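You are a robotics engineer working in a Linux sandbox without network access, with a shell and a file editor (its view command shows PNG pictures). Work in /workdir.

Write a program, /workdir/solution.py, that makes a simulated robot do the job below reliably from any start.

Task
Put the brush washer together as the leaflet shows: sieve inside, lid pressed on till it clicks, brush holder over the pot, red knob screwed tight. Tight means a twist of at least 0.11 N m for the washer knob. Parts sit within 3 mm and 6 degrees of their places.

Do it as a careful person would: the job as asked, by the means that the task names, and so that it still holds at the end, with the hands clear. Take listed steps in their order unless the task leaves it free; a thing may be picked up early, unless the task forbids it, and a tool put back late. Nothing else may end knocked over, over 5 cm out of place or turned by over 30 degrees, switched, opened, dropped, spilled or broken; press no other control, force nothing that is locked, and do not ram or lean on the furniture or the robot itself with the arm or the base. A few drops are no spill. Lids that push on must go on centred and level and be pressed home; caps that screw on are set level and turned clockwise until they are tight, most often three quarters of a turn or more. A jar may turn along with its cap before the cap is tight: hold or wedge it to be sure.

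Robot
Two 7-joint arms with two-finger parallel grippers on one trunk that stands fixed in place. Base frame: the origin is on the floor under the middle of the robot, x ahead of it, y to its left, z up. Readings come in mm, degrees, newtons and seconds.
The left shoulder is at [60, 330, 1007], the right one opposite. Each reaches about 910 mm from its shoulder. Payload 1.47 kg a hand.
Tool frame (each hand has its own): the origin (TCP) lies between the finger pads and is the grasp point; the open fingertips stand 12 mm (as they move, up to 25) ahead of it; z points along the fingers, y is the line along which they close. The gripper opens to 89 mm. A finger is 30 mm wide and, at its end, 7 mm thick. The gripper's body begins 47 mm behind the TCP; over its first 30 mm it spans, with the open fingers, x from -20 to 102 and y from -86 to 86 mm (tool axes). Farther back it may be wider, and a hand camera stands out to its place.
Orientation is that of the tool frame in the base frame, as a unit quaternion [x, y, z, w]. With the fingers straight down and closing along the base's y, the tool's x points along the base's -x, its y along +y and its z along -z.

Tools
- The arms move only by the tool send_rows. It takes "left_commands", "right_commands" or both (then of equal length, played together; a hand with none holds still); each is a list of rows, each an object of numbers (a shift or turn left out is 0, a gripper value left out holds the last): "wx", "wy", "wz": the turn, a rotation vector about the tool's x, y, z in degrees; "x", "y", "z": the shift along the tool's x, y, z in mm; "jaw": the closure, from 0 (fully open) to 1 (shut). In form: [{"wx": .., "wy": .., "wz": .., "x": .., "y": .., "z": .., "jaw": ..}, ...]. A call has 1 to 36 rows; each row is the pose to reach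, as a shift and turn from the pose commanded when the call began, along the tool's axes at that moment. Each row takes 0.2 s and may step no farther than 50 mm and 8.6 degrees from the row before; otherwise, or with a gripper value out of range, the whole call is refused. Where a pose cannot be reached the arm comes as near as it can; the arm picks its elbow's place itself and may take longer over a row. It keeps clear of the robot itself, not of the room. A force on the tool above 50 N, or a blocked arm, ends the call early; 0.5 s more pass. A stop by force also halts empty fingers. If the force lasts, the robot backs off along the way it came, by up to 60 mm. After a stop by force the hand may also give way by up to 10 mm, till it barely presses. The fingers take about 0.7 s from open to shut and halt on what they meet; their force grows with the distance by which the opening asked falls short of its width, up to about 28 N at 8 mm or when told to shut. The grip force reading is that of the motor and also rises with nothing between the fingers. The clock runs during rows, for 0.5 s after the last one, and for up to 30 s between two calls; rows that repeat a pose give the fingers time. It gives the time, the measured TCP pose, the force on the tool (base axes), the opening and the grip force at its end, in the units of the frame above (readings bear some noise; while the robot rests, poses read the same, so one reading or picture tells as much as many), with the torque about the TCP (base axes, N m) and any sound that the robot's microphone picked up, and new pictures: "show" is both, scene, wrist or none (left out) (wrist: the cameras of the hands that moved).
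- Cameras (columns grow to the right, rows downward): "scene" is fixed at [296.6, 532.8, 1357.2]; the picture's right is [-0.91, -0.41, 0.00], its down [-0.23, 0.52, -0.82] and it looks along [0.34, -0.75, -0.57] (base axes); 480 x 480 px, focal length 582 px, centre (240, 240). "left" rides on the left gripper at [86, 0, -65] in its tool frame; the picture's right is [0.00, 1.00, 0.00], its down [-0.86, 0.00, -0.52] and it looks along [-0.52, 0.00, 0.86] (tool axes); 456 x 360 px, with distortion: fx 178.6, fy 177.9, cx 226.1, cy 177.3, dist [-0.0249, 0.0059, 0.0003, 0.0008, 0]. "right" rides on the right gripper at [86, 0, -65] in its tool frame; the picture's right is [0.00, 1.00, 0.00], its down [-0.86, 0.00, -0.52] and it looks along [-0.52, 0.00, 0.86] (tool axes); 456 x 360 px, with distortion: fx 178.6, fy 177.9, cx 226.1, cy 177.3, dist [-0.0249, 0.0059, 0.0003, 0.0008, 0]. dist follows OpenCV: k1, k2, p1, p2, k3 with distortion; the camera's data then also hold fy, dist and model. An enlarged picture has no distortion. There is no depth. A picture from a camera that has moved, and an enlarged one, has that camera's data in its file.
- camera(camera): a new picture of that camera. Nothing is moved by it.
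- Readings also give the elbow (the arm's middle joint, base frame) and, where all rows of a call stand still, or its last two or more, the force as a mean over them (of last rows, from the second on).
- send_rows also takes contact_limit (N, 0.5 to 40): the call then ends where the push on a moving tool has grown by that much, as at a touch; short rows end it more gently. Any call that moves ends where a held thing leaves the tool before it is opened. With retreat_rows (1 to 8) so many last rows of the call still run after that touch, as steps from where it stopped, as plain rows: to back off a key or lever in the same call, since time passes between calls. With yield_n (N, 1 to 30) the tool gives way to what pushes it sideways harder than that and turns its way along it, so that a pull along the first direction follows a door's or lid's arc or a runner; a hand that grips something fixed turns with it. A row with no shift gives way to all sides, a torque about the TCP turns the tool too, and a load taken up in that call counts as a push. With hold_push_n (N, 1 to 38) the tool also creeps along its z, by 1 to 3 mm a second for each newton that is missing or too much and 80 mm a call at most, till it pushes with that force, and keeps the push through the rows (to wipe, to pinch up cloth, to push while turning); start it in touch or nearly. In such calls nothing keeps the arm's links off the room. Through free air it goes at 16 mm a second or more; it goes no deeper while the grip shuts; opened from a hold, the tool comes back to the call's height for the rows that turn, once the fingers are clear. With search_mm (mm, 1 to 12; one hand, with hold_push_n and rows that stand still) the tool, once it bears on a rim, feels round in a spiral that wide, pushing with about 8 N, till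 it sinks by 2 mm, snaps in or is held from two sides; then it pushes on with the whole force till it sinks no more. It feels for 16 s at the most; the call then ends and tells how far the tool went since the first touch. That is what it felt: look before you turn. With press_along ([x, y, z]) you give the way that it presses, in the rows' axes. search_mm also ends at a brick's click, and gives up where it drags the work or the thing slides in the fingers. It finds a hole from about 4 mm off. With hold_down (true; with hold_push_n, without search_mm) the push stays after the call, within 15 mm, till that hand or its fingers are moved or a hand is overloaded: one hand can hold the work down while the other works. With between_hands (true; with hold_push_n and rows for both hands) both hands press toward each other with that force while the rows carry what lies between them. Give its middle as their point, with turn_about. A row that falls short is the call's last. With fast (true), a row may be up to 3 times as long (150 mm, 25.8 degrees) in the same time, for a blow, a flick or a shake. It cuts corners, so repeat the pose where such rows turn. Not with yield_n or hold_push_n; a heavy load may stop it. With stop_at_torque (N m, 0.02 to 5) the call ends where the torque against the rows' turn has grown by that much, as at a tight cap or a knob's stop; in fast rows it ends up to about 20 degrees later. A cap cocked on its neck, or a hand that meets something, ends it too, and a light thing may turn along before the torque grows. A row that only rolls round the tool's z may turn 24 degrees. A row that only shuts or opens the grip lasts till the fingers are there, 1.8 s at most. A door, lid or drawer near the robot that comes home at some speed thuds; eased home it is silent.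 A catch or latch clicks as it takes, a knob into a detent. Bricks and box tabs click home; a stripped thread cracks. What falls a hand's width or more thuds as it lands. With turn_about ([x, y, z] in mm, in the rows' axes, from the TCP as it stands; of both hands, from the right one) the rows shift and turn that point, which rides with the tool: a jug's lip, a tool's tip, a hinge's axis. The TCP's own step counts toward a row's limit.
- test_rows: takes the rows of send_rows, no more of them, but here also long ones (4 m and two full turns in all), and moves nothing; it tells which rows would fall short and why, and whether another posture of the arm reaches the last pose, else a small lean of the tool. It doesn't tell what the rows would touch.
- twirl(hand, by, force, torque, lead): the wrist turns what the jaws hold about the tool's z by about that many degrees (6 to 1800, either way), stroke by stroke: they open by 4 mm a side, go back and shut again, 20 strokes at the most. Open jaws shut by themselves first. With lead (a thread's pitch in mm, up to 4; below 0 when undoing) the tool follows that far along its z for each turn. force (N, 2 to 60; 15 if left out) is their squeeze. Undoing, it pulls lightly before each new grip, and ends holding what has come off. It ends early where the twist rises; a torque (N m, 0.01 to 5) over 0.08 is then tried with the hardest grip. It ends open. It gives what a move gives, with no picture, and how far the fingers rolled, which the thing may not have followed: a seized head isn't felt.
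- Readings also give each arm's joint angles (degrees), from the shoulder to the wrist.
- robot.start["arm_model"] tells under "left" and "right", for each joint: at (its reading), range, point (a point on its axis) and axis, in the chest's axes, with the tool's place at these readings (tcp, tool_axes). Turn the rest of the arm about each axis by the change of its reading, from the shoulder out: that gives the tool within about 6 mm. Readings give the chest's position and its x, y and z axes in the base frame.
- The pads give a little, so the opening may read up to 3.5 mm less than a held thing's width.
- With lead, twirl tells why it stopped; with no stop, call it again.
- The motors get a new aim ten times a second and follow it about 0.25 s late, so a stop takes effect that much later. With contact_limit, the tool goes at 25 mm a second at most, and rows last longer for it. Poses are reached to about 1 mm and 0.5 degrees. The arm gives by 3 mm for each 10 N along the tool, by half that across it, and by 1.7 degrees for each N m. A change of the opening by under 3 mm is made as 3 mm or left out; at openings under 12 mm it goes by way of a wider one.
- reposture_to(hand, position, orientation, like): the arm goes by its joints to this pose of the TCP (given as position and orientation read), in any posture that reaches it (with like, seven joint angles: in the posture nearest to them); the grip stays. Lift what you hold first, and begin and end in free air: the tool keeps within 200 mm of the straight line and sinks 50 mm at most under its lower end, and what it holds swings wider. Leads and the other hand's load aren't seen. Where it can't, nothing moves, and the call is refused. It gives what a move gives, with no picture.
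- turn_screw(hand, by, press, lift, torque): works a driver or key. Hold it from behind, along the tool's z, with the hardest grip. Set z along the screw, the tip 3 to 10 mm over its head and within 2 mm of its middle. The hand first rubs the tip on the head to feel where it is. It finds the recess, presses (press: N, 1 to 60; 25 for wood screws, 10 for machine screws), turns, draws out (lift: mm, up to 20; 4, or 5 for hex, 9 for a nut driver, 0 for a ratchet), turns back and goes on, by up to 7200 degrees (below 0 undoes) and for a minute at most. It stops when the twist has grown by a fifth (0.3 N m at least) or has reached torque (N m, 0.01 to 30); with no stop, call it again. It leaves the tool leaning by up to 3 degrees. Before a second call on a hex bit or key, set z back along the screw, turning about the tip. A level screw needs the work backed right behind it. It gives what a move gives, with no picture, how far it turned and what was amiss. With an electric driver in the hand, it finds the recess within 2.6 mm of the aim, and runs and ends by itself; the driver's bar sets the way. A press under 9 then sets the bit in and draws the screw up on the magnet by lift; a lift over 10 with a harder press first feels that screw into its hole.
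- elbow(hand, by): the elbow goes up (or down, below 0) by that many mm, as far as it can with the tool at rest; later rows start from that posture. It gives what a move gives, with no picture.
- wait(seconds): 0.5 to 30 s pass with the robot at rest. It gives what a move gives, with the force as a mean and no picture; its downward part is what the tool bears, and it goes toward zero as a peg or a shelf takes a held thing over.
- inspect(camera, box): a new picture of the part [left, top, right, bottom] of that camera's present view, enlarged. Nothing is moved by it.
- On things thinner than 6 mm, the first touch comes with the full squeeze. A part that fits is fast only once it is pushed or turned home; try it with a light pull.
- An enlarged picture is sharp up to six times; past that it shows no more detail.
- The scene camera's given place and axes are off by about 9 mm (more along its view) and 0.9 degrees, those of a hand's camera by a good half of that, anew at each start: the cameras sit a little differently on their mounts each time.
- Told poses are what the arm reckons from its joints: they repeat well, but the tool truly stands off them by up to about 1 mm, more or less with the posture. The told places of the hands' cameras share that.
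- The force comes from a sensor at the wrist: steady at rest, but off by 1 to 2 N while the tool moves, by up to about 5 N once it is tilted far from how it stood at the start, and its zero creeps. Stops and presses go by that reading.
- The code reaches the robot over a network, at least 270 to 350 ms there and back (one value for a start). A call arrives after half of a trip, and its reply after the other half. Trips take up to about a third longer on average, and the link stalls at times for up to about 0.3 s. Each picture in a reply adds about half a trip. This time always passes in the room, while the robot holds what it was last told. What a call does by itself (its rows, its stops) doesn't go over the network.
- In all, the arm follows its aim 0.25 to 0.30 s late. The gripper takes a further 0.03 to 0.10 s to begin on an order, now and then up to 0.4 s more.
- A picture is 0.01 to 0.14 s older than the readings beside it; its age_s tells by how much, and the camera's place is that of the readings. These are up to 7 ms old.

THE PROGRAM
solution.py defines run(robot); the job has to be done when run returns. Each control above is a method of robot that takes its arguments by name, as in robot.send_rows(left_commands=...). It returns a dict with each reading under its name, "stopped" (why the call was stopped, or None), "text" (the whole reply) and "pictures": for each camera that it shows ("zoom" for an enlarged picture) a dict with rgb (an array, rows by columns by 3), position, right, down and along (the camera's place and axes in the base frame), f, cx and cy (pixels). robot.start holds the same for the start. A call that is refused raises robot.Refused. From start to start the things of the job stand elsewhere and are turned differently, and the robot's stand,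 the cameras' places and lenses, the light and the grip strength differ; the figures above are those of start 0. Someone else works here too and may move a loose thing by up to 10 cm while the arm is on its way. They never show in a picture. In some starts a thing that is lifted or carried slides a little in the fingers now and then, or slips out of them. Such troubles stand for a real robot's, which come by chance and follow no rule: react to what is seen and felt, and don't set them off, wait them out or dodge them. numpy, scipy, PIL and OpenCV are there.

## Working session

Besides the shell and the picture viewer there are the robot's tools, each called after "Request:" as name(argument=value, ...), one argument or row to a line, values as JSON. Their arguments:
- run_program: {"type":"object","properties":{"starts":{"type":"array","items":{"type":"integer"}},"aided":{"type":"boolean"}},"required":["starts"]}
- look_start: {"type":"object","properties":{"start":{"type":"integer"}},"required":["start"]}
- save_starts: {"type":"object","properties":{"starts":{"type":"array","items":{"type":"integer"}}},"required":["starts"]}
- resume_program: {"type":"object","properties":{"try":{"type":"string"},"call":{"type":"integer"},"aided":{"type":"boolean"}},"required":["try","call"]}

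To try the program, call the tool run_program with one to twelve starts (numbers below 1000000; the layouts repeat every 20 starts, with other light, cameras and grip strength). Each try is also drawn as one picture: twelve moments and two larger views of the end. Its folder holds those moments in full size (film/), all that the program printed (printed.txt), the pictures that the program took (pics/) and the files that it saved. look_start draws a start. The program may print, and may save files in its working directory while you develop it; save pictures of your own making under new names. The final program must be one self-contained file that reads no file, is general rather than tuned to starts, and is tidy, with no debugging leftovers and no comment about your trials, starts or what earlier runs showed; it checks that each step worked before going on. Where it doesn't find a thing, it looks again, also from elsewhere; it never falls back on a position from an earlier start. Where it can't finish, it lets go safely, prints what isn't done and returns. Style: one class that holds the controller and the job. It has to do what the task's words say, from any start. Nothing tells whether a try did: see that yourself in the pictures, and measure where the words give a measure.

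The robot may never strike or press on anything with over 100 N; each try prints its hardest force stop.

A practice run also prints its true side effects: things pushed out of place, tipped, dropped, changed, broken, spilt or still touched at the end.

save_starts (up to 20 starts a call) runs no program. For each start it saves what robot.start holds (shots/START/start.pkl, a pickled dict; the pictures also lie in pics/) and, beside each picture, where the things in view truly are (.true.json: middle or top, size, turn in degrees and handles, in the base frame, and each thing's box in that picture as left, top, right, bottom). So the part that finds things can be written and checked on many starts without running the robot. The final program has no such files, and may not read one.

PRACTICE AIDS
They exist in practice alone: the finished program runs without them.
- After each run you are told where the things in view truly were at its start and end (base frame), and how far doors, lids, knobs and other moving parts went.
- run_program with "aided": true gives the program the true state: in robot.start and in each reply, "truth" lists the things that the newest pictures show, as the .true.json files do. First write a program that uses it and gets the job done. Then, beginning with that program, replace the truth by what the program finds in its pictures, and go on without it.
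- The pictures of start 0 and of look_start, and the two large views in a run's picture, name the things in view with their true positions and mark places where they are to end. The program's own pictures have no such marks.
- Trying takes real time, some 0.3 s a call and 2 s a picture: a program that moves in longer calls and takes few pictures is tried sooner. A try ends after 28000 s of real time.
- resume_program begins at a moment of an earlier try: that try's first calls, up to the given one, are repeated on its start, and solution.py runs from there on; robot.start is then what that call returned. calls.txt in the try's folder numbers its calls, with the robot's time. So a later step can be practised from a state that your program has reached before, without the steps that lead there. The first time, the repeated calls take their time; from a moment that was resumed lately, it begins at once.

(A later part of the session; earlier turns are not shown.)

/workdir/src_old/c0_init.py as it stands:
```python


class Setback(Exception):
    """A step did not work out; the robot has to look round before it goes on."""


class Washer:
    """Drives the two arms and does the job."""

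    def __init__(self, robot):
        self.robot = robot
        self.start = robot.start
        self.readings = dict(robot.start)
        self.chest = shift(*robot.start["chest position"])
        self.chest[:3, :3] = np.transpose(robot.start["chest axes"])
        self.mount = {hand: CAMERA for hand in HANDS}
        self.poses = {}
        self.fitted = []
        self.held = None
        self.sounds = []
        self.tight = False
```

```bash
cd /workdir && cat src/p4_parts.py src/p5_search.py src/p6_job.py
```

```text
def ring(radius, z, count=8, x=0.0):
    angles = np.arange(count) * 2 * np.pi / count
    return np.c_[x + radius * np.cos(angles), radius * np.sin(angles), np.full(count, z)]


@lru_cache(maxsize=None)
def hand_shape(gap):
    """The gripper, in its tool frame, at this opening."""
    tip = fingertip(gap)
    prisms = [bar((-22, 40), (-64, 64), (-77, -47)), bar((-40, 40), (-62, 62), (-250, -77), corner=25),
              bar((70, 103), (-17, 17), (-88, -48)), bar((40, 100), (-10, 10), (-160, -88)),
              bar((-66, -40), (-25, 25), (-145, -80))]
    for side in 1, -1:
        def span(inner, outer):
            return sorted((side * inner, side * outer))
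        prisms += [bar((-15, 16), span(gap / 2, gap / 2 + 7), (tip - 18, tip)),
                   bar((-15, 16), span(gap / 2, gap / 2 + 13), (tip - 46, tip - 16)),
                   bar((-18, 18), span(gap / 2 + 4, gap / 2 + 26), (tip - 58, tip - 34)),
                   bar((-18, 18), span(20, gap / 2 + 42), (-77, tip - 52))]
    return shape(*prisms)


def fingertip(gap):
    """How far the fingertips stand ahead of the TCP; the fingers swing on 55 mm links."""
    return np.sqrt(55 ** 2 - (gap / 2 - 8.5) ** 2) - 29.7


def open_fingers():
    """The outline of the wide open fingers that the hand's own camera sees."""
    lines = [((-14.11, 44.39, -22), 2, 29), ((-9, 44.42, 10.28), 0, 19), ((15.73, 46.6, 9.77), 1, 3.6),
             ((16.28, 51.33, -3), 2, 11), ((8.28, 58.31, -22), 2, 13)]
    form = shape(disc(1, (-60, -59), edges=""))
    for start, axis, length in lines:
        way = np.eye(3)[axis]
        line = start + np.linspace(0, length, max(4, int(length)))[:, None] * way
        form.points = np.vstack([form.points, line, line * (1, -1, 1)])
        form.ways = np.vstack([form.ways, np.tile(way, (2 * len(line), 1))])
    return form


def thing(prisms, period, colours, falls=()):
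    """A thing in its own frame, standing on z = 0.

    Edges in capitals show only once it has tipped over. period is the turn about z after which it
    looks the same (0 if round), colours has points where it shows a colour, and falls has the
    rotation vectors by which it may have tipped.
    """
    form = shape(*prisms)
    tipped = shape(*(Record(**{**vars(prism), "edges": prism.edges.lower()}) for prism in prisms))
    return Record(form=form, tipped=tipped, period=period, colours=colours,
                  middle=(form.low + form.high) / 2, falls=[lying(form, turn(*fall)) for fall in falls])


def pitches(*angles):
    return [(0, angle, 0) for angle in angles]


POT_AXIS, SOCKET_AXIS, HOLDER_HOLE = -16.0, 54.1, 50.55

THINGS = {
    "board": thing(
        [bar((-145, 145), (-100, 100), (0, 6), edges="t"),
         bar((-145, 145), (93.2, 100), (6, 17.8), edges="t"),
         bar((-116, -84), (24.2, 56), (6, 31), edges="ts")],
        360, {"brown": [(x, y, 6) for x in (-135, -45, 45, 135) for y in (-90, -5, 80)]}),
    "pot": thing(
        [bar((-72, 72), (-54, 54), (2.9, 7.4), corner=20.7, edges="tb"),
         disc(44.86, (7.4, 78), x=POT_AXIS, edges="ts"),
         disc(43.14, (10, 78), x=POT_AXIS, hollow=True, edges="t"),
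         square(21.65, (7.4, 47.85), x=SOCKET_AXIS, edges="ts"),
         square(12.8, (8, 47.85), x=SOCKET_AXIS, hollow=True, edges="t")],
        360, {"blue": [(x, side * y, 7) for side in (1, -1)
                       for x, y in ((62, 36), (45, 44), (25, 45), (-58, 42))],
              "dark": ring(6, 48, 3, SOCKET_AXIS)}),
    "sieve": thing(
        [disc(40.4, (0, 15.75), edges="tBS"), disc(2, (15.75, 70.5), edges="s"), disc(6.76, (70.5, 87.1))],
        0, {"grey": ring(27, 16, 6), "dark": ring(2, 82, 3)},
        pitches(12, 25, 40, 55, 75, 90, 102, 114)),
    "lid": thing(
        [disc(49.05, (0, 11.5), edges="tsB"), disc(26.04, (12.05, 29)),
         disc(22.85, (0, 29), hollow=True, edges="t"), disc(45.5, (0, 9), hollow=True, edges="B")],
        0, {"blue": ring(40, 12, 12)},
        pitches(12, 25, 40, 55, 150, 165, 180)),
    "post": thing(
        [square(11.55, (0.3, 139.5), corner=0.3), square(7.6, (139.5, 150.6), corner=0.2, edges="ts"),
         disc(2.97, (150.6, 165.3), edges="s"), disc(2, (165.3, 166), edges="t")],
        90, {"grey": [(0, 0, z) for z in range(8, 150, 14)]},
        pitches(62, 72, 82, 90, 98, 108, 118)),
    "holder": thing(
        [bar((-61.5, 61.5), (-8.8, 8.8), (0, 11.8), edges="tsB"),
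         square(9.35, (0, 11.8), x=HOLDER_HOLE, hollow=True, edges="tB"),
         bar((-58, 11), (-21, -8.8), (0, 11.5), edges="")],
        360, {"dark": [(x, 0, 6) for x in range(-55, 56, 10)]},
        [*pitches(-28, -14, 14, 28, 152, 166, 180, 194, 208), (-90, 0, 0)]),
    "knob": thing(
        [disc(13.2, (5, 13), edges="s"), disc(12.8, (4.6, 14), edges="t"), disc(12.9, (4.6, 5.6), edges="b"),
         disc(8.2, (0, 4.6), edges="BS"), disc(3.2, (0, 14), hollow=True, edges="t"),
         disc(4.3, (0, 3), hollow=True, edges="B")],
        0, {"red": ring(7, 9), "not red": ring(26, 9, 6)},
        pitches(25, 50, 90, 150, 180)),
}

# The small features that tell one end of a bar from the other, and their weight in a match.
MARKS = {
    "holder": [(shape(*(bar((x, x + 0.1), (-19, -11), (7, 8), edges="t") for x in range(-53, 8, 6))), 0.3)],
    "post": [(shape(square(11.55, (0.3, 139.5), edges="t"), *THINGS["post"].form.prisms[1:]), 0.5),
             (shape(square(11.55, (0.3, 139.5), edges="b")), 0.2)],
}


def marked(name, found, others=()):
    """A factor that is 1 where a fit also explains the thing's marks."""
    return np.prod([1 - weight * (1 - fit(found.views, marks, found.pose, [0.01] * 6, [1], others).score)
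                    for marks, weight in MARKS.get(name, [])])


def form_of(name, pose):
    return THINGS[name].form if lean(pose) < 45 else THINGS[name].tipped


def middle(name, pose):
    return apply(pose, THINGS[name].middle)


def colour_maps(rgb):
    """For each colour, how much every pixel has it; the bright tablecloth counts as white."""
    pixels = rgb.reshape(-1, 3)[::7]
    brightness = pixels.min(1)
    white = np.median(pixels[brightness >= np.percentile(brightness, 85)], axis=0)
    red, green, blue = np.moveaxis(rgb / white + 0.02, 2, 0)
    top, least = np.maximum(np.maximum(red, green), blue), np.minimum(np.minimum(red, green), blue)

    def ramp(value, off, on):
        return np.clip((value - off) / (on - off), 0, 1).astype(np.float32)

    redness, warmth, chroma = (red - green) / (red + green), (red - blue) / (red + blue), 1 - least / top
    return {"blue": ramp(warmth, -0.08, -0.2), "red": ramp(redness, 0.24, 0.34),
            "not red": ramp(redness, 0.34, 0.24),
            "brown": ramp(warmth, 0.08, 0.18) * ramp(redness, 0.38, 0.3),
            "dark": ramp(top, 0.6, 0.42) * ramp(top - least, 0.12, 0.06),
            "grey": ramp(chroma, 0.3, 0.18) * ramp(top, 0.25, 0.4)}


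def tint(views, name, pose, others):
    """How well the views show the thing's colours where it would have them."""
    shares = []
    for view, (hue, spots) in product(views, THINGS[name].colours.items()):
        places = apply(pose, spots)
        pixels = project(view, places)[0]
        keep = framed(view, pixels) & unhidden(places, view.pose[:3, 3], [*others, *view.hands])
        shares += list(sample(view.colours[hue], pixels[None])[0, keep])
    return np.mean(shares) if shares else 0.0


def open_pixels(view):
    """A map that is 1 where no hand is in the picture."""
    height, width = view.rgb.shape[:2]
    pixels = np.stack(np.meshgrid(np.linspace(0, width, 57), np.linspace(0, height, 45)), 2).reshape(-1, 2)
    rays = unit(np.c_[(pixels - view.centre) / view.f, np.ones(len(pixels))])
    free = unhidden(apply(view.pose, 260 * rays), view.pose[:3, 3], view.hands)
    free = cv2.erode(free.reshape(45, 57).astype(np.float32), np.ones((3, 3), np.uint8))
    return cv2.resize(free, (width, height))


def around(point, reach):
    return [(at - reach, at + reach) for at in point[:2]]


def level_maps(views, grid, height):
    """What the views show on a level plane: edges by their direction (0 to 7), and colours."""
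    points = np.dstack([grid, np.full(grid.shape[:2], height)])
    sums, total = {}, 0.05
    for view in views:
        pixels = project(view, points)[0]
        weight = framed(view, pixels) * sample(view.open, pixels)
        flat = sample(view.rgb, pixels)
        along_x, along_y = (cv2.Sobel(flat, cv2.CV_32F, k, 1 - k, scale=1 / 8) for k in (0, 1))
        slopes = [np.linalg.norm(np.cos(a) * along_y - np.sin(a) * along_x, axis=2)
                  for a in np.arange(8) * np.pi / 8]
        maps = {name: sample(image, pixels) for name, image in view.colours.items()}
        for k in range(8):
            edge = np.maximum(slopes[k] - 2 * slopes[k - 4] - view.grain, 0)
            edge = cv2.dilate((edge / (edge + 8 + 2 * view.grain)).astype(np.float32), np.ones((2, 2), np.uint8))
            maps[k] = cv2.blur(edge, (2, 2), anchor=(0, 0))
        sums = {key: sums.get(key, 0) + weight * image for key, image in maps.items()}
        total = total + weight
    return {key: np.pad((image / total).astype(np.float32), GRID_RIM) for key, image in sums.items()}


def candidates(views, name, rests, area, floor):
    """The poses in which a thing that rests on the floor fits the views best, with their scores."""
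    for view in views:
        if view.open is None:
            view.open = open_pixels(view)
    grid = np.dstack(np.meshgrid(*(np.arange(*span, GRID_MM) for span in area), indexing="ij"))
    rows, columns = grid.shape[:2]
    colours = THINGS[name].colours
    spots, hues = np.vstack(list(colours.values())), [hue for hue in colours for _ in colours[hue]]
    levels, found = {}, []

    def mean_of(points, keys):
        total = np.zeros((rows, columns), np.float32)
        for point, key in zip(points, keys):
            level = 6 * round(point[2] / 6)
            if level not in levels:
                levels[level] = level_maps(views, grid, floor + level)
            i, j = np.round(point[:2] / GRID_MM).astype(int) + GRID_RIM
            total += levels[level][key][i:i + rows, j:j + columns]
        return total / len(points)

    for rest in rests:
        form, eye = form_of(name, rest), apply(inv(rest), 1500 * UP)
        points, ways = edges(form, eye)
        keep = unhidden(points, eye, [(form, np.eye(4))]) & (np.abs(ways @ rest[2, :3]) < 0.6)
        points, ways = points[keep], ways[keep]
        keep = np.unique(np.round(points / 7), axis=0, return_index=True)[1]
        keep = keep[np.linspace(0, len(keep) - 1, min(len(keep), 70)).astype(int)]
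        points, ways = points[keep], ways[keep]
        step = np.degrees(4 / np.linalg.norm(apply(rest, points)[:, :2], axis=1).max())
        yaws = [0] if THINGS[name].period == 0 and abs(rest[2, 2]) > 0.99 else np.arange(0, 360, step)
        best, best_yaw = np.zeros((2, rows, columns), np.float32)
        for yaw in yaws:
            pose = turn(z=yaw) @ rest
            turned = ways @ pose[:3, :3].T
            bins = np.round(np.arctan2(turned[:, 1], turned[:, 0]) * 8 / np.pi).astype(int) % 8
            score = mean_of(apply(pose, points), bins) * mean_of(apply(pose, spots), hues)
            best_yaw[score > best] = yaw
            best = np.maximum(best, score)
        for _ in range(3):
            i, j = np.unravel_index(best.argmax(), best.shape)
            found.append((best[i, j], shift(*grid[i, j], floor) @ turn(z=best_yaw[i, j]) @ rest))
            best[max(i - 8, 0):i + 9, max(j - 8, 0):j + 9] = 0
    return found


def hold(name, width, points, slant, lowest=1.2, tip=(0, 0, 0), halfway=()):
    """The ways to grip a part at these points while it lies tipped by this rotation vector.

    The fingers close along a level line and lean by up to slant, their tips no deeper than lowest
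    over the part's underside. halfway: how it may be put down if it can't be righted at once.
    """
    rest, reach, grips = lying(THINGS[name].form, turn(*tip)), fingertip(width), []
    flips = (0, 180) if any(tip) or THINGS[name].period == 360 else (0,)
    for (number, point), flip, tilt in product(enumerate(points), flips, range(-slant, slant + 1, 10)):
        centred = shift(*apply(rest, point)) @ turn(z=flip) @ turn(y=tilt) @ DOWN
        poses = [centred @ shift(z=20 - reach)]
        if centred[2, 3] < lowest + 25:
            pose = centred @ shift(np.clip(tilt / 3, -9, 9), 0, 7 - reach)
            rise = lowest - apply(pose, [(-15, 0, reach), (16, 0, reach)])[:, 2].min()
            shallowest = 7 if THINGS[name].period else 7 - abs(tilt) / 12
            poses = [shift(z=rise + more) @ pose for more in np.arange(0, shallowest, 1.6)]
        grips += [Record(pose=inv(rest) @ pose, width=width, cost=6 * number + abs(tilt) + 6 * shallower)
                  for shallower, pose in enumerate(poses)]
    return Record(rest=rest, grips=sorted(grips, key=lambda grip: grip.cost),
                  halfway=[turn(*each) for each in halfway])


POT_RIM, POST_TOP = ring(45, 78, x=POT_AXIS), np.vstack([ring(9, 125), ring(9, 166)])
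HOLDER_END = [(30, 0, 6), (45, 0, 6)]

# The parts in the leaflet's order. seat: its place in the pot's frame; base: the thing that takes
# it; mouth and foot: where the base and the part meet; entry: how far over its seat they meet;
# home: under which height over its seat it is in; resting: how it lies there once let go.
PARTS = {
    "sieve": Record(
        seat=shift(POT_AXIS, 0, 9.2), base="pot", mouth=POT_RIM, foot=ring(41, 8),
        entry=69, home=5, resting=np.eye(4),
        holds=[hold("sieve", 13.5, [(0, 0, 79)], 40),
               hold("sieve", 13.5, [(0, 0, 79)], 60, tip=(0, -90, 0), halfway=pitches(-30)),
               hold("sieve", 13.5, [(0, 0, 79)], 60, tip=(0, -114, 0), halfway=pitches(-30, -90))]),
    "lid": Record(
        seat=shift(POT_AXIS, 0, 67.5), base="pot", mouth=POT_RIM, foot=ring(49, 0),
        entry=10.5, home=5, resting=np.eye(4),
        holds=[hold("lid", 52, [(0, 0, 20)], 30, lowest=13.6),
               hold("lid", 4, [(0, 47, 4)], 60, lowest=21.5, tip=(0, 180, 0),
                    halfway=pitches(45, -45, 60, -60, 68, -68))]),
    "post": Record(
        seat=shift(SOCKET_AXIS, 0, 8), base="pot", mouth=ring(16, 48, x=SOCKET_AXIS), foot=ring(9, 0),
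        entry=40, home=5, resting=np.eye(4),
        holds=[hold("post", 12, [(0, 0, 123)], 40),
               hold("post", 12, [(0, 0, z) for z in (120, 95, 70, 45, 20)], 60, tip=(0, -90, 0))]),
    "holder": Record(
        seat=shift(SOCKET_AXIS - HOLDER_HOLE, 0, 148), base="post", mouth=POST_TOP,
        foot=ring(11, 0, x=HOLDER_HOLE), entry=26, home=5,
        resting=shift(HOLDER_HOLE) @ turn(y=-6.5) @ shift(-HOLDER_HOLE, 0, 0.5),
        holds=[hold("holder", 18, HOLDER_END, 20, lowest=1.5),
               hold("holder", 12, HOLDER_END, 20, tip=(-90, 0, 0), halfway=[(-45, 0, 0), (-52, 0, 0)]),
               hold("holder", 18, HOLDER_END, 60, tip=(0, 180, 0), halfway=pitches(-55, -68, -78))]),
    "knob": Record(
        seat=shift(SOCKET_AXIS, 0, 160), base="post", mouth=POST_TOP, foot=ring(13, 0),
        entry=14, home=10, resting=shift(z=6),
        holds=[hold("knob", 26, [(0, 0, 7)], 30, lowest=2.4),
               hold("knob", 26, [(0, 0, 9)], 60, tip=(0, -90, 0), halfway=pitches(-15)),
               hold("knob", 26, [(0, 0, 9)], 60, tip=(0, 180, 0), halfway=pitches(-90))]),
}
LEANS = {"post": (4, 8), "holder": (12, 4), "knob": (25, 6)}
BLOCK = shift(-100, 40, 6)
SIDESTEPS = [(0, 0), (-20, 0), (0, 35), (0, -35), (-60, 25), (-60, -25), (-20, 60), (-20, -60),
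             (45, 45), (45, -45)]
FINGER_ROOM = 24
HOVER = 65
SAG = 14
STEEPEST = 72
SNUG, TIGHT = 0.07, 0.17
POST_PLAY = 3.5


def turns(name, pose):
    """The poses in which a thing looks just as it does in this one."""
    return [pose @ turn(z=angle) for angle in range(0, 360, THINGS[name].period or 15)]


def look_alikes(name, pose):
    """The pose, and those that are easily taken for it: end for end, upside down or slid along."""
    centre = shift(*THINGS[name].middle * (1, 0, 1))
    flips = {"holder": [(0, 0, 180), (0, 180, 0), (180, 0, 0), (90, 0, 0), (-90, 0, 0)],
             "knob": [(180, 0, 0)], "lid": [(180, 0, 0)], "post": [(180, 0, 0)]}.get(name, [])
    slides = sorted(range(-48, 49, 8), key=abs) if name == "post" else [0]
    return [pose @ shift(z=slide) @ centre @ turn(*flip) @ inv(centre)
            for slide in slides for flip in [(0, 0, 0), *flips]]


def leanings(pose, tilt, count):
    """The pose, and so many round it that lean by tilt."""
    return [pose, *(pose @ turn(*way) for way in ring(tilt, 0, count))]


def nearest_hold(name, pose):
    """The hold for the way in which the part lies, and the pose turned about its axis to match."""
    return max(product(PARTS[name].holds, turns(name, pose)),
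               key=lambda pair: pair[0].rest[2, :3] @ pair[1][2, :3])


def settled(name, pose, floor):
    """The nearest pose in which the part lies flat on a floor."""
    best, pose = nearest_hold(name, pose)
    tipped = turn(*swing(pose[:3, :3] @ best.rest[2, :3], UP)) @ pose
    return shift(*middle(name, pose)[:2], floor) @ lying(THINGS[name].form, tipped)


def unrolled(name, pose):
    """The pose into which a lying bar rolls as the fingers shut on its sides."""
    if name != "holder" and (name != "post" or lean(pose) < 45):
        return pose
    length = 0 if name == "holder" else 2
    side = min((pose[:3, k] for k in range(3) if k != length), key=lambda side: abs(side[2]))
    level = unit(np.cross(UP, pose[:3, length]))
    centre = shift(*apply(pose, THINGS[name].middle * (1, 0, 1)))
    return centre @ turn(*swing(side, level * np.sign(level @ side))) @ inv(centre) @ pose


def raised(pose, height):
    """The pose, lifted if it is lower than this."""
    return shift(z=max(height - pose[2, 3], 0)) @ pose


def backed(tool, by):
    """The tool drawn back upward, without moving along the line on which it closes."""
    return shift(*by * unit(UP - tool[2, 1] * tool[:3, 1])) @ tool


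class Setback(Exception):
    """A step did not work out; the robot has to look round before it goes on."""
```

```bash
cd /workdir && cat src/c0_init.py src/c1_arm.py src/c2_see.py src/c3_plan.py
```

```text
class Washer:
    """Drives the two arms and does the job."""

    def __init__(self, robot):
        self.robot = robot
        self.start = robot.start
        self.readings = dict(robot.start)
        self.chest = shift(*robot.start["chest position"])
        self.chest[:3, :3] = np.transpose(robot.start["chest axes"])
        self.mount = {hand: CAMERA for hand in HANDS}
        self.poses = {}
        self.astray = set()
        self.last_place = {}
        self.fitted = []
        self.held = None
        self.clicked = False
        self.tight = False

    # ---- arms ----

    def call(self, control, **arguments):
        """Uses one of the robot's controls and keeps its readings."""
        try:
            reply = getattr(self.robot, control)(**arguments)
        except self.robot.Refused as refusal:
            raise Setback(f"{control} was refused: {refusal}") from refusal
        self.readings.update(reply)
        if self.held and self.held.name == "lid" and "snap" in str(reply.get("heard")):
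            self.clicked = True
        return reply

    def tool(self, hand):
        pose = shift(*self.readings[hand + "_position"])
        pose[:3, :3] = Rotation.from_quat(self.readings[hand + "_orientation"]).as_matrix()
        return pose

    def gap(self, hand):
        return self.readings[hand + "_finger_gap"]

    def joints(self, hand):
        return self.readings[hand + "_joint angles"]

    def wind(self, hand):
        return self.joints(hand)[6]

    def hand_body(self, hand):
        return hand_shape(round(self.gap(hand))), self.tool(hand)

    def forward(self, hand, joints):
        """Tool positions, tool axes and Jacobians for rows of joint angles."""
        arm = self.start["arm_model"][hand]
        axes, origin = np.tile(self.chest[:3, :3], (len(joints), 1, 1)), self.chest[:3, 3]
        pivots, spins = [], []
        for point, axis, angles in zip(arm["point"], arm["axis"], (joints - arm["at"]).T):
            pivots.append(axes @ point + origin)
            spins.append(axes @ axis)
            axes = axes @ Rotation.from_rotvec(np.outer(angles, axis), degrees=True).as_matrix()
            origin = pivots[-1] - axes @ point
        places = axes @ arm["tcp"] + origin
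        pivots, spins = np.stack(pivots, 1), np.stack(spins, 1)
        sweeps = np.radians(np.cross(spins, places[:, None] - pivots))
        jacobians = np.concatenate([sweeps, 4 * spins], axis=2).transpose(0, 2, 1)
        return places, axes @ np.transpose(arm["tool_axes"]), jacobians

    def postures(self, hand, poses):
        """Elbow-up joint angles for tool poses, and the degrees left to the nearest limit."""
        poses = np.reshape(poses, (-1, 4, 4))
        joints = np.tile([0.0, -5, 0, 105, 0, 75, 0], (len(poses), 1))
        first = self.start["arm_model"][hand]
        rays = poses[:, :3, 3] - 200 * poses[:, :3, 2] - apply(self.chest, first["point"][0])
        joints[:, 0] = np.degrees(np.arctan2(rays[:, 1], rays[:, 0])) * first["axis"][0][2]
        axes = self.forward(hand, joints)[1]
        roll = axes.transpose(0, 2, 1) @ poses[:, :3, :3]
        joints[:, 6] = self.roll_sense(hand) * np.degrees(
            np.arctan2(roll[:, 1, 0] - roll[:, 0, 1], roll[:, 0, 0] + roll[:, 1, 1]))
        for count in range(30):
            places, axes, jacobians = self.forward(hand, joints)
            twists = Rotation.from_matrix(poses[:, :3, :3] @ axes.transpose(0, 2, 1))
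            errors = np.c_[poses[:, :3, 3] - places, 4 * twists.as_rotvec(degrees=True)]
            drift = -joints * [0, 0, 0.3 * (count < 22), 0, 0, 0, 0]
            squares = jacobians @ jacobians.transpose(0, 2, 1) + 0.05 * np.eye(6)
            wanted = errors[..., None] - jacobians @ drift[..., None]
            steps = drift + (jacobians.transpose(0, 2, 1) @ np.linalg.solve(squares, wanted))[..., 0]
            joints += steps * np.minimum(1, 20 / (np.abs(steps).max(1, keepdims=True) + 1e-9))
        joints[:, 6] = wrap(joints[:, 6])
        low, high = np.array(first["range"], float).T
        low[3], low[6], high[6] = STRAIGHTEST_ELBOW, -WIDEST_ROLL, WIDEST_ROLL
        spare = np.minimum(joints - low, high - joints).min(1)
        return joints, np.where(np.linalg.norm(errors, axis=1) < 1, spare, -100.0)

    def roll_sense(self, hand):
        arm = self.start["arm_model"][hand]
        return np.sign(np.dot(arm["axis"][6], arm["tool_axes"][2]))

    def path(self, hand, start, goal, wind=None):
        """Poses along a straight line, rolling the way round that the wrist allows."""
        tip = swing(start[:3, 2], goal[:3, 2])
        roll = heading(inv(turn(*tip) @ start) @ goal)
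        if wind is not None:
            needed = self.roll_sense(hand) * (self.postures(hand, goal)[0][0, 6] - wind)
            roll += 360 * round((needed - roll) / 360)
        way = goal[:3, 3] - start[:3, 3]
        count = max(np.linalg.norm(way) / ROW_MM, np.hypot(np.linalg.norm(tip), roll) / ROW_DEGREES)
        count = int(np.ceil(max(count, 1)))
        return [nudged(start, np.r_[way, tip] * part) @ turn(z=roll * part)
                for part in np.arange(1, count + 1) / count]

    def follow(self, hand, poses, gap=None, **limits):
        """Sends the tool through poses; gives the last reply."""
        for first in range(0, len(poses), 21):
            steps = [inv(self.tool(hand)) @ pose for pose in poses[first:first + 21]]
            rows = [dict(zip(("x", "y", "z", "wx", "wy", "wz"), np.r_[step[:3, 3], rotvec(step)].tolist()))
                    for step in steps]
            if gap is not None:
                rows = [dict(row, jaw=float(np.clip(1 - gap / 89, 0, 1))) for row in rows]
            reply = self.call("send_rows", **{hand + "_commands": rows}, **limits)
            if reply["stopped"] or not self.near(hand, poses[first:first + 21][-1], 8):
                break
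        return reply

    def move(self, hand, goal, **more):
        return self.follow(hand, self.path(hand, self.tool(hand), goal), **more)

    def creep(self, hand, goal, step, **limits):
        """A straight move in rows of so many mm."""
        start = self.tool(hand)
        way = offset(start, goal)
        count = int(np.ceil(max(np.linalg.norm(way[:3]) / step, 1)))
        return self.follow(hand, [nudged(start, way * k / count) for k in range(1, count + 1)], **limits)

    def open_to(self, hand, gap):
        return self.follow(hand, [self.tool(hand)], gap=gap)

    def press(self, hand, force, seconds, **more):
        """Pushes straight down with this force."""
        return self.follow(hand, [self.tool(hand)] * round(seconds / 0.2), hold_push_n=force,
                           press_along=(-self.tool(hand)[2, :3]).tolist(), **more)

    # ---- cameras ----

    def look(self, hand, points, margin=6.0):
        """An enlarged view of these points and of so many mm round them, or None if out of sight."""
        lens = self.start["pictures"][hand]
        camera = self.tool(hand) @ self.mount[hand]
        local = apply(inv(camera), points)
        local = local[local[:, 2] > 20]
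        if not len(local):
            return None
        rays = np.clip(local[:, :2] / local[:, 2:], -1.5, 1.5)
        rays *= 1 + lens["dist"][0] * np.sum(rays ** 2, axis=1, keepdims=True)
        pixels = rays * lens["f"] + (lens["cx"], lens["cy"])
        size = np.array(lens["rgb"].shape[1::-1])
        rim = margin * lens["f"] / local[:, 2].min()
        low, high = np.clip(pixels.min(0) - rim, 0, size), np.clip(pixels.max(0) + rim, 0, size)
        if np.any(high - low < 2):
            return None
        half = size * np.clip(((high - low) / size).max(), 1 / 6, 1) / 2
        middle = np.clip((low + high) / 2, half, size - half)
        box = np.round(np.r_[middle - half, middle + half]).astype(int).tolist()
        picture = self.call("inspect", camera=hand, box=box)["pictures"]["zoom"]
        loads = [(THINGS[self.held.name].form, self.load_pose())] if self.held else []
        return make_view(picture, camera, [*map(self.hand_body, HANDS), *loads])

    def calibrate(self, hand):
        """Finds where the hand's camera truly sits, from how it sees the open fingers."""
        form = open_fingers()
        self.open_to(hand, 89)
        tool = self.tool(hand)
        view = self.look(hand, apply(tool, form.points), margin=14)
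        view.hands, view.pose = [], CAMERA
        best = Record(score=-1)
        for depth in range(-24, 25, 6):
            for right, down in [(0, 0), (5, 0), (-5, 0), (0, 5), (0, -5)]:
                view.pose, view.slack = CAMERA @ shift(right, down, depth), (8, 0.4)
                fingers = fit([view], form, np.eye(4), [1e-3] * 6, (3, 2, 1.2, 0.6, 0.3, 0.2, 0.1))
                best = max(best, fingers, key=lambda trial: trial.score)
        if best.score < 0.8:
            return False
        self.mount[hand] = best.views[0].pose
        return True

    # ---- planning ----

    def bodies(self, skip=()):
        return [(THINGS[name].form, pose) for name, pose in self.poses.items() if name not in skip]

    def load(self, hand):
        return self.held if self.held and self.held.hand == hand else None

    def depth(self):
        """The work space's range of x: from the table's edge to about where the leaflet stands."""
        backs = [self.poses[name][0, 3] + more for name, more in (("board", 135), ("pot", 95))
                 if name in self.poses]
        return (max(backs) - 290, max(backs)) if "board" in self.poses else WORK_AREA[0]

    def room(self, hand, tools, gap, skip=(), load=None):
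        """For each tool pose, how far the hand and its load stay from all that is not skipped.

        The leaflet leans back behind the pot, on that side of the board's middle. Only a third of
        the way to it counts, since its place is not measured.
        """
        others = self.bodies(skip) + [self.hand_body(each) for each in HANDS if each not in (hand, *skip)]
        riders = [(hand_shape(round(gap)), np.eye(4))]
        if load:
            riders.append((THINGS[load.name].form, load.pose))
        back, rooms = self.depth()[1], []
        board, pot = (self.poses.get(name, np.eye(4))[1, 3] for name in ("board", "pot"))
        side = np.sign(board - pot) * bool(board and pot)
        for tool in tools:
            gaps = []
            for form, pose in riders:
                x, y, z = (apply(tool @ pose, form.cloud) - (back, board, TABLE)).T
                gaps += [z.min(), np.max([0.5 * z - x, z - 260, side * y], axis=0).min() / 3]
                gaps += [separation((form, tool @ pose), other) for other in others]
            rooms.append(min(gaps))
        return np.array(rooms)

    def stance(self, hand, grip, places, skip, wind, rise=HOVER, play=FINGER_ROOM):
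        """The best of these places for a part so gripped, as to reach, room and sight, or None."""
        places = np.reshape(places, (-1, 4, 4))
        tools = places @ grip.pose
        lowest = (tools[:, 2, :3] @ hand_shape(round(grip.width)).cloud.T).min(1) + tools[:, 2, 3]
        slants = np.degrees(np.arccos(np.clip(-tools[:, 2, 2], -1, 1)))
        keep = (lowest > TABLE) & (slants < STEEPEST)
        if not keep.any():
            return None
        places, tools = places[keep], tools[keep]
        joints, spare = self.postures(hand, [*tools, *(shift(z=rise) @ tools)])
        spare = spare.reshape(2, -1).min(0)
        costs = (np.maximum(25 - spare, 0) + 0.03 * np.abs(joints[:len(tools), 6] - wind)
                 + (np.maximum(slants[keep] - 30, 0) / 4) ** 2 + 25 * (joints[:len(tools), 5] < 15))
        if len(skip) > 1:
            costs += 5 * (1 - tools[:, :3, 0] @ self.poses["pot"][:3, 0])
        best, skip, wide = Record(cost=np.inf), [*skip, *HANDS], grip.width + play
        for k in sorted(np.flatnonzero(spare > 3), key=costs.__getitem__):
            if costs[k] >= best.cost:
                break
            if any(self.room(hand, [tools[k]], gap, skip)[0] < 0.4 for gap in (grip.width, wide)):
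                continue
            room = self.room(hand, [backed(tools[k], by) for by in (8, 28, 48)], wide, skip).min()
            cost = costs[k] + 4 * max(8 - room, 0)
            if room > 2 and cost < best.cost:
                best = Record(cost=cost, place=places[k], tool=tools[k], wind=joints[k, 6], opening=wide)
        return best if best.cost < np.inf else None

    def taking(self, hand, grip, name, source):
        """The stance for taking a loose part; in a tight spot the fingers open less, or come aslant."""
        skip = [name, PARTS[name].base] if self.off_seat(name, source)[0] < 25 else [name]
        options = [(0, [0], FINGER_ROOM), (25, [0], 10)]
        if name == "post" and lean(source) > 45:
            options.append((60, [18, -18], 10))
        for cost, rolls, play in options:
            places = [place @ turn(z=roll) for place in turns(name, source) for roll in rolls]
            found = self.stance(hand, grip, places, skip, self.wind(hand), play=play)
            if found:
                found.cost += cost
                return found
        return None

    def free_spots(self, name, rest):
        """Poses on the board in which the part, turned as in rest, lies well clear of all else."""
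        form, board = THINGS[name].form, self.poses["board"]
        if name == "post" and lean(rest) < 1:
            return [board @ BLOCK]
        others = [*self.bodies([name, "board"]), (shape(square(32, (0, 25))), board @ BLOCK)]
        spots = []
        for x, y in product(range(-120, 121, 20), range(-60, 61, 20)):
            spot = shift(*apply(board, (x, y, 6))) @ lying(form, rest)
            if np.all(np.abs(apply(inv(board) @ spot, form.cloud)[:, :2]) < (138, 88)):
                room = min(separation((form, spot), other, 80) for other in others)
                spots += [(np.hypot(x - 50, 2 * y) - 2 * room, spot)] * bool(room > 12)
        return [spot for _, spot in sorted(spots, key=lambda pair: pair[0])[:4]]

    def lay_bys(self, name, source):
        """Lists of places on the board where the part may be put down, the more upright first."""
        now = nearest_hold(name, source)[0]
        others = [each.rest for each in PARTS[name].holds[1:] if self.held and each is not now]
        for rest in [np.eye(4), *now.halfway, now.rest, *others]:
            drop = shift(z=7 * (lean(rest) > 1 or lean(source) > 45))
            yaws = [(0, 30, -30), (60, -60, 90, -90)]
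            if name in ("holder", "lid"):
                yaws = [range(0, 360, 30)]
            for group in [[0]] if lean(rest) < 1 and name != "holder" else yaws:
                yield [place for yaw in group for spot in self.free_spots(name, turn(z=yaw) @ rest)
                       for place in turns(name, drop @ spot)]

    def plan(self, name, to_seat=True, favoured=None):
        """How to move the part next: to its seat, or else to where it will be easier to take."""
        if not {"board", "pot"} <= set(self.poses) or not (self.held or name in self.poses):
            raise Setback(f"the {name}, the board or the pot is not to be seen")
        part, takes = PARTS[name], {}
        if self.held:
            source, hands = self.load_pose(), [self.held.hand]
            grips = [Record(pose=inv(self.held.pose), width=self.held.width, cost=0)]
            takes[0, hands[0]] = Record(cost=0, wind=self.wind(hands[0]))
        else:
            source, hands = unrolled(name, self.poses[name]), HANDS
            grips = nearest_hold(name, source)[0].grips
        goals = [turns(name, self.seat(name))] * to_seat
        for stage, places in enumerate(chain(goals, self.lay_bys(name, source))):
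            seated, best = stage < len(goals), Record(cost=np.inf)
            for (number, grip), hand in product(enumerate(grips), hands):
                if grip.cost >= best.cost:
                    break
                if all(lean(place @ grip.pose) < 180 - STEEPEST for place in places):
                    continue
                if (number, hand) not in takes:
                    takes[number, hand] = self.taking(hand, grip, name, source)
                take = takes[number, hand]
                put = take and self.stance(hand, grip, places, [name] + [part.base] * seated, take.wind,
                                           part.entry * seated + 30)
                cost = grip.cost + take.cost + put.cost + 25 * (favoured == OTHER[hand]) if put else np.inf
                if cost < best.cost:
                    best = Record(cost=cost, hand=hand, width=grip.width, take=take, put=put, seated=seated)
            if best.cost < np.inf:
                return best
        raise Setback(f"no way to move the {name}")

    def low_road(self, hand, goal, margin):
        """A path on which the load can't fall far: along the table's middle, just over what is there."""
        load, start = self.held, self.tool(hand)
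        vias = np.array([start, start, *self.path(hand, start, goal, self.wind(hand)), goal])
        for via in vias[1:-1]:
            x, _, z = apply(via @ load.pose, THINGS[load.name].form.cloud).T
            inland = min(np.linalg.norm((via - end)[:2, 3]) for end in (start, goal))
            via[0, 3] += np.clip(np.mean(self.depth()) - x.mean(), -inland, inland)
            via[2, 3] += TABLE + 20 - z.min()
            while via[2, 3] < goal[2, 3] + 120 and self.room(hand, [via], load.gap, load=load)[0] < margin + 2:
                via[2, 3] += 8
        vias[1:-1, 2, 3] += SAG
        vias[1:-1, 2, 3] = maximum_filter1d(vias[:, 2, 3], 3)[1:-1]
        return [pose for leg in zip(vias, vias[1:]) for pose in self.path(hand, *leg)]

    def detours(self, hand, goal, margin):
        """Paths by which the hand may go to the goal, the lowest first."""
        start, wind = self.tool(hand), self.wind(hand)
        if self.load(hand) and np.linalg.norm((goal - start)[:2, 3]) > 120:
            yield self.low_road(hand, goal, margin)
        yield self.path(hand, start, goal, wind)
        shoulder = apply(self.chest, self.start["arm_model"][hand]["point"][0])
        for rise, back in sorted(product(range(0, 200, 25), (0, 60, 130)), key=sum):
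            level = max(start[2, 3], goal[2, 3]) + rise
            up, over = (shift(*back * unit(shoulder[:2] - end[:2, 3]), level - end[2, 3]) @ end
                        for end in (start, goal))
            yield self.path(hand, start, up) + self.path(hand, up, over, wind) + self.path(hand, over, goal)

    def way(self, hand, goal, gap):
        """The lowest path to the goal that keeps clear of things, or else the nearest to that."""
        load, best = self.load(hand), Record(fault=np.inf)
        margin = min(12, self.room(hand, [self.tool(hand), goal], gap, load=load).min() - 1)
        for poses in self.detours(hand, goal, margin):
            fault = max(margin - self.room(hand, poses, gap, load=load).min(), 0)
            if fault < best.fault:
                fault += 5 * np.mean(self.postures(hand, poses)[1] < 0)
            if fault < best.fault:
                best = Record(poses=poses, fault=fault)
            if not fault:
                break
        return best

    def swing_to(self, hand, goal):
        """Goes by the joints to a pose, elbow up, if the swing is clear; tells whether it went."""
        wanted, spare = self.postures(hand, goal)
        places, axes, _ = self.forward(hand, np.linspace(self.joints(hand), wanted[0], 15))
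        swept = np.tile(np.eye(4), (len(places), 1, 1))
        swept[:, :3, :3], swept[:, :3, 3] = axes, places + self.tool(hand)[:3, 3] - places[0]
        room = self.room(hand, swept, self.gap(hand), load=self.load(hand))
        if spare[0] > 0 and room.min() > min(room[0], 25) - 4:
            with suppress(Setback):
                self.call("reposture_to", hand=hand, position=goal[:3, 3].tolist(), like=wanted[0].tolist(),
                          orientation=Rotation.from_matrix(goal[:3, :3]).as_quat().tolist())
                return True
        return False

    def straighten(self, hand, goal):
        """Does by the joints what rows won't do: untwists the arm, or bends its wrist the other way."""
        tool, joints = self.tool(hand), self.joints(hand)
        if joints[5] * self.postures(hand, goal)[0][0, 5] < 0:
            for height in TABLE + np.array([110, 200, 300, 400]):
                self.check_move(hand, self.move(hand, raised(self.tool(hand), height)))
                if self.swing_to(hand, raised(goal, height)):
                    return
        elif abs(joints[2]) > MOST_TWIST:
            any(self.swing_to(hand, shift(z=rise) @ tool) for rise in range(0, 240, 40))

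    def near(self, hand, goal, mm):
        miss = offset(self.tool(hand), goal)
        return np.linalg.norm(miss[:3]) < mm and np.linalg.norm(miss[3:]) < 3

    def check_move(self, hand, reply):
        """Makes sure that a move through free air ran to its end, with the load still gripped."""
        load = self.load(hand)
        if load and self.gap(hand) < load.gap - 2:
            raise Setback(f"the {load.name} has slipped")
        if reply["stopped"]:
            raise Setback(f"the {hand} arm was stopped")

    def travel(self, hand, goal, gap=None):
        """Takes the hand to the goal round the known things."""
        for _ in range(2):
            self.straighten(hand, goal)
            way = self.way(hand, goal, max(self.gap(hand), gap or 0))
            self.check_move(hand, self.follow(hand, way.poses, gap))
            if self.near(hand, goal, 12):
                return
        raise Setback(f"the {hand} arm fell short")

    def park(self, hand):
        """Takes the hand out of the other one's way."""
        goal = shift(350, HANDS[hand] * 470, 1060) @ turn(z=HANDS[hand] * 60) @ DOWN
        if not self.near(hand, goal, 20):
            self.travel(hand, goal)
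```

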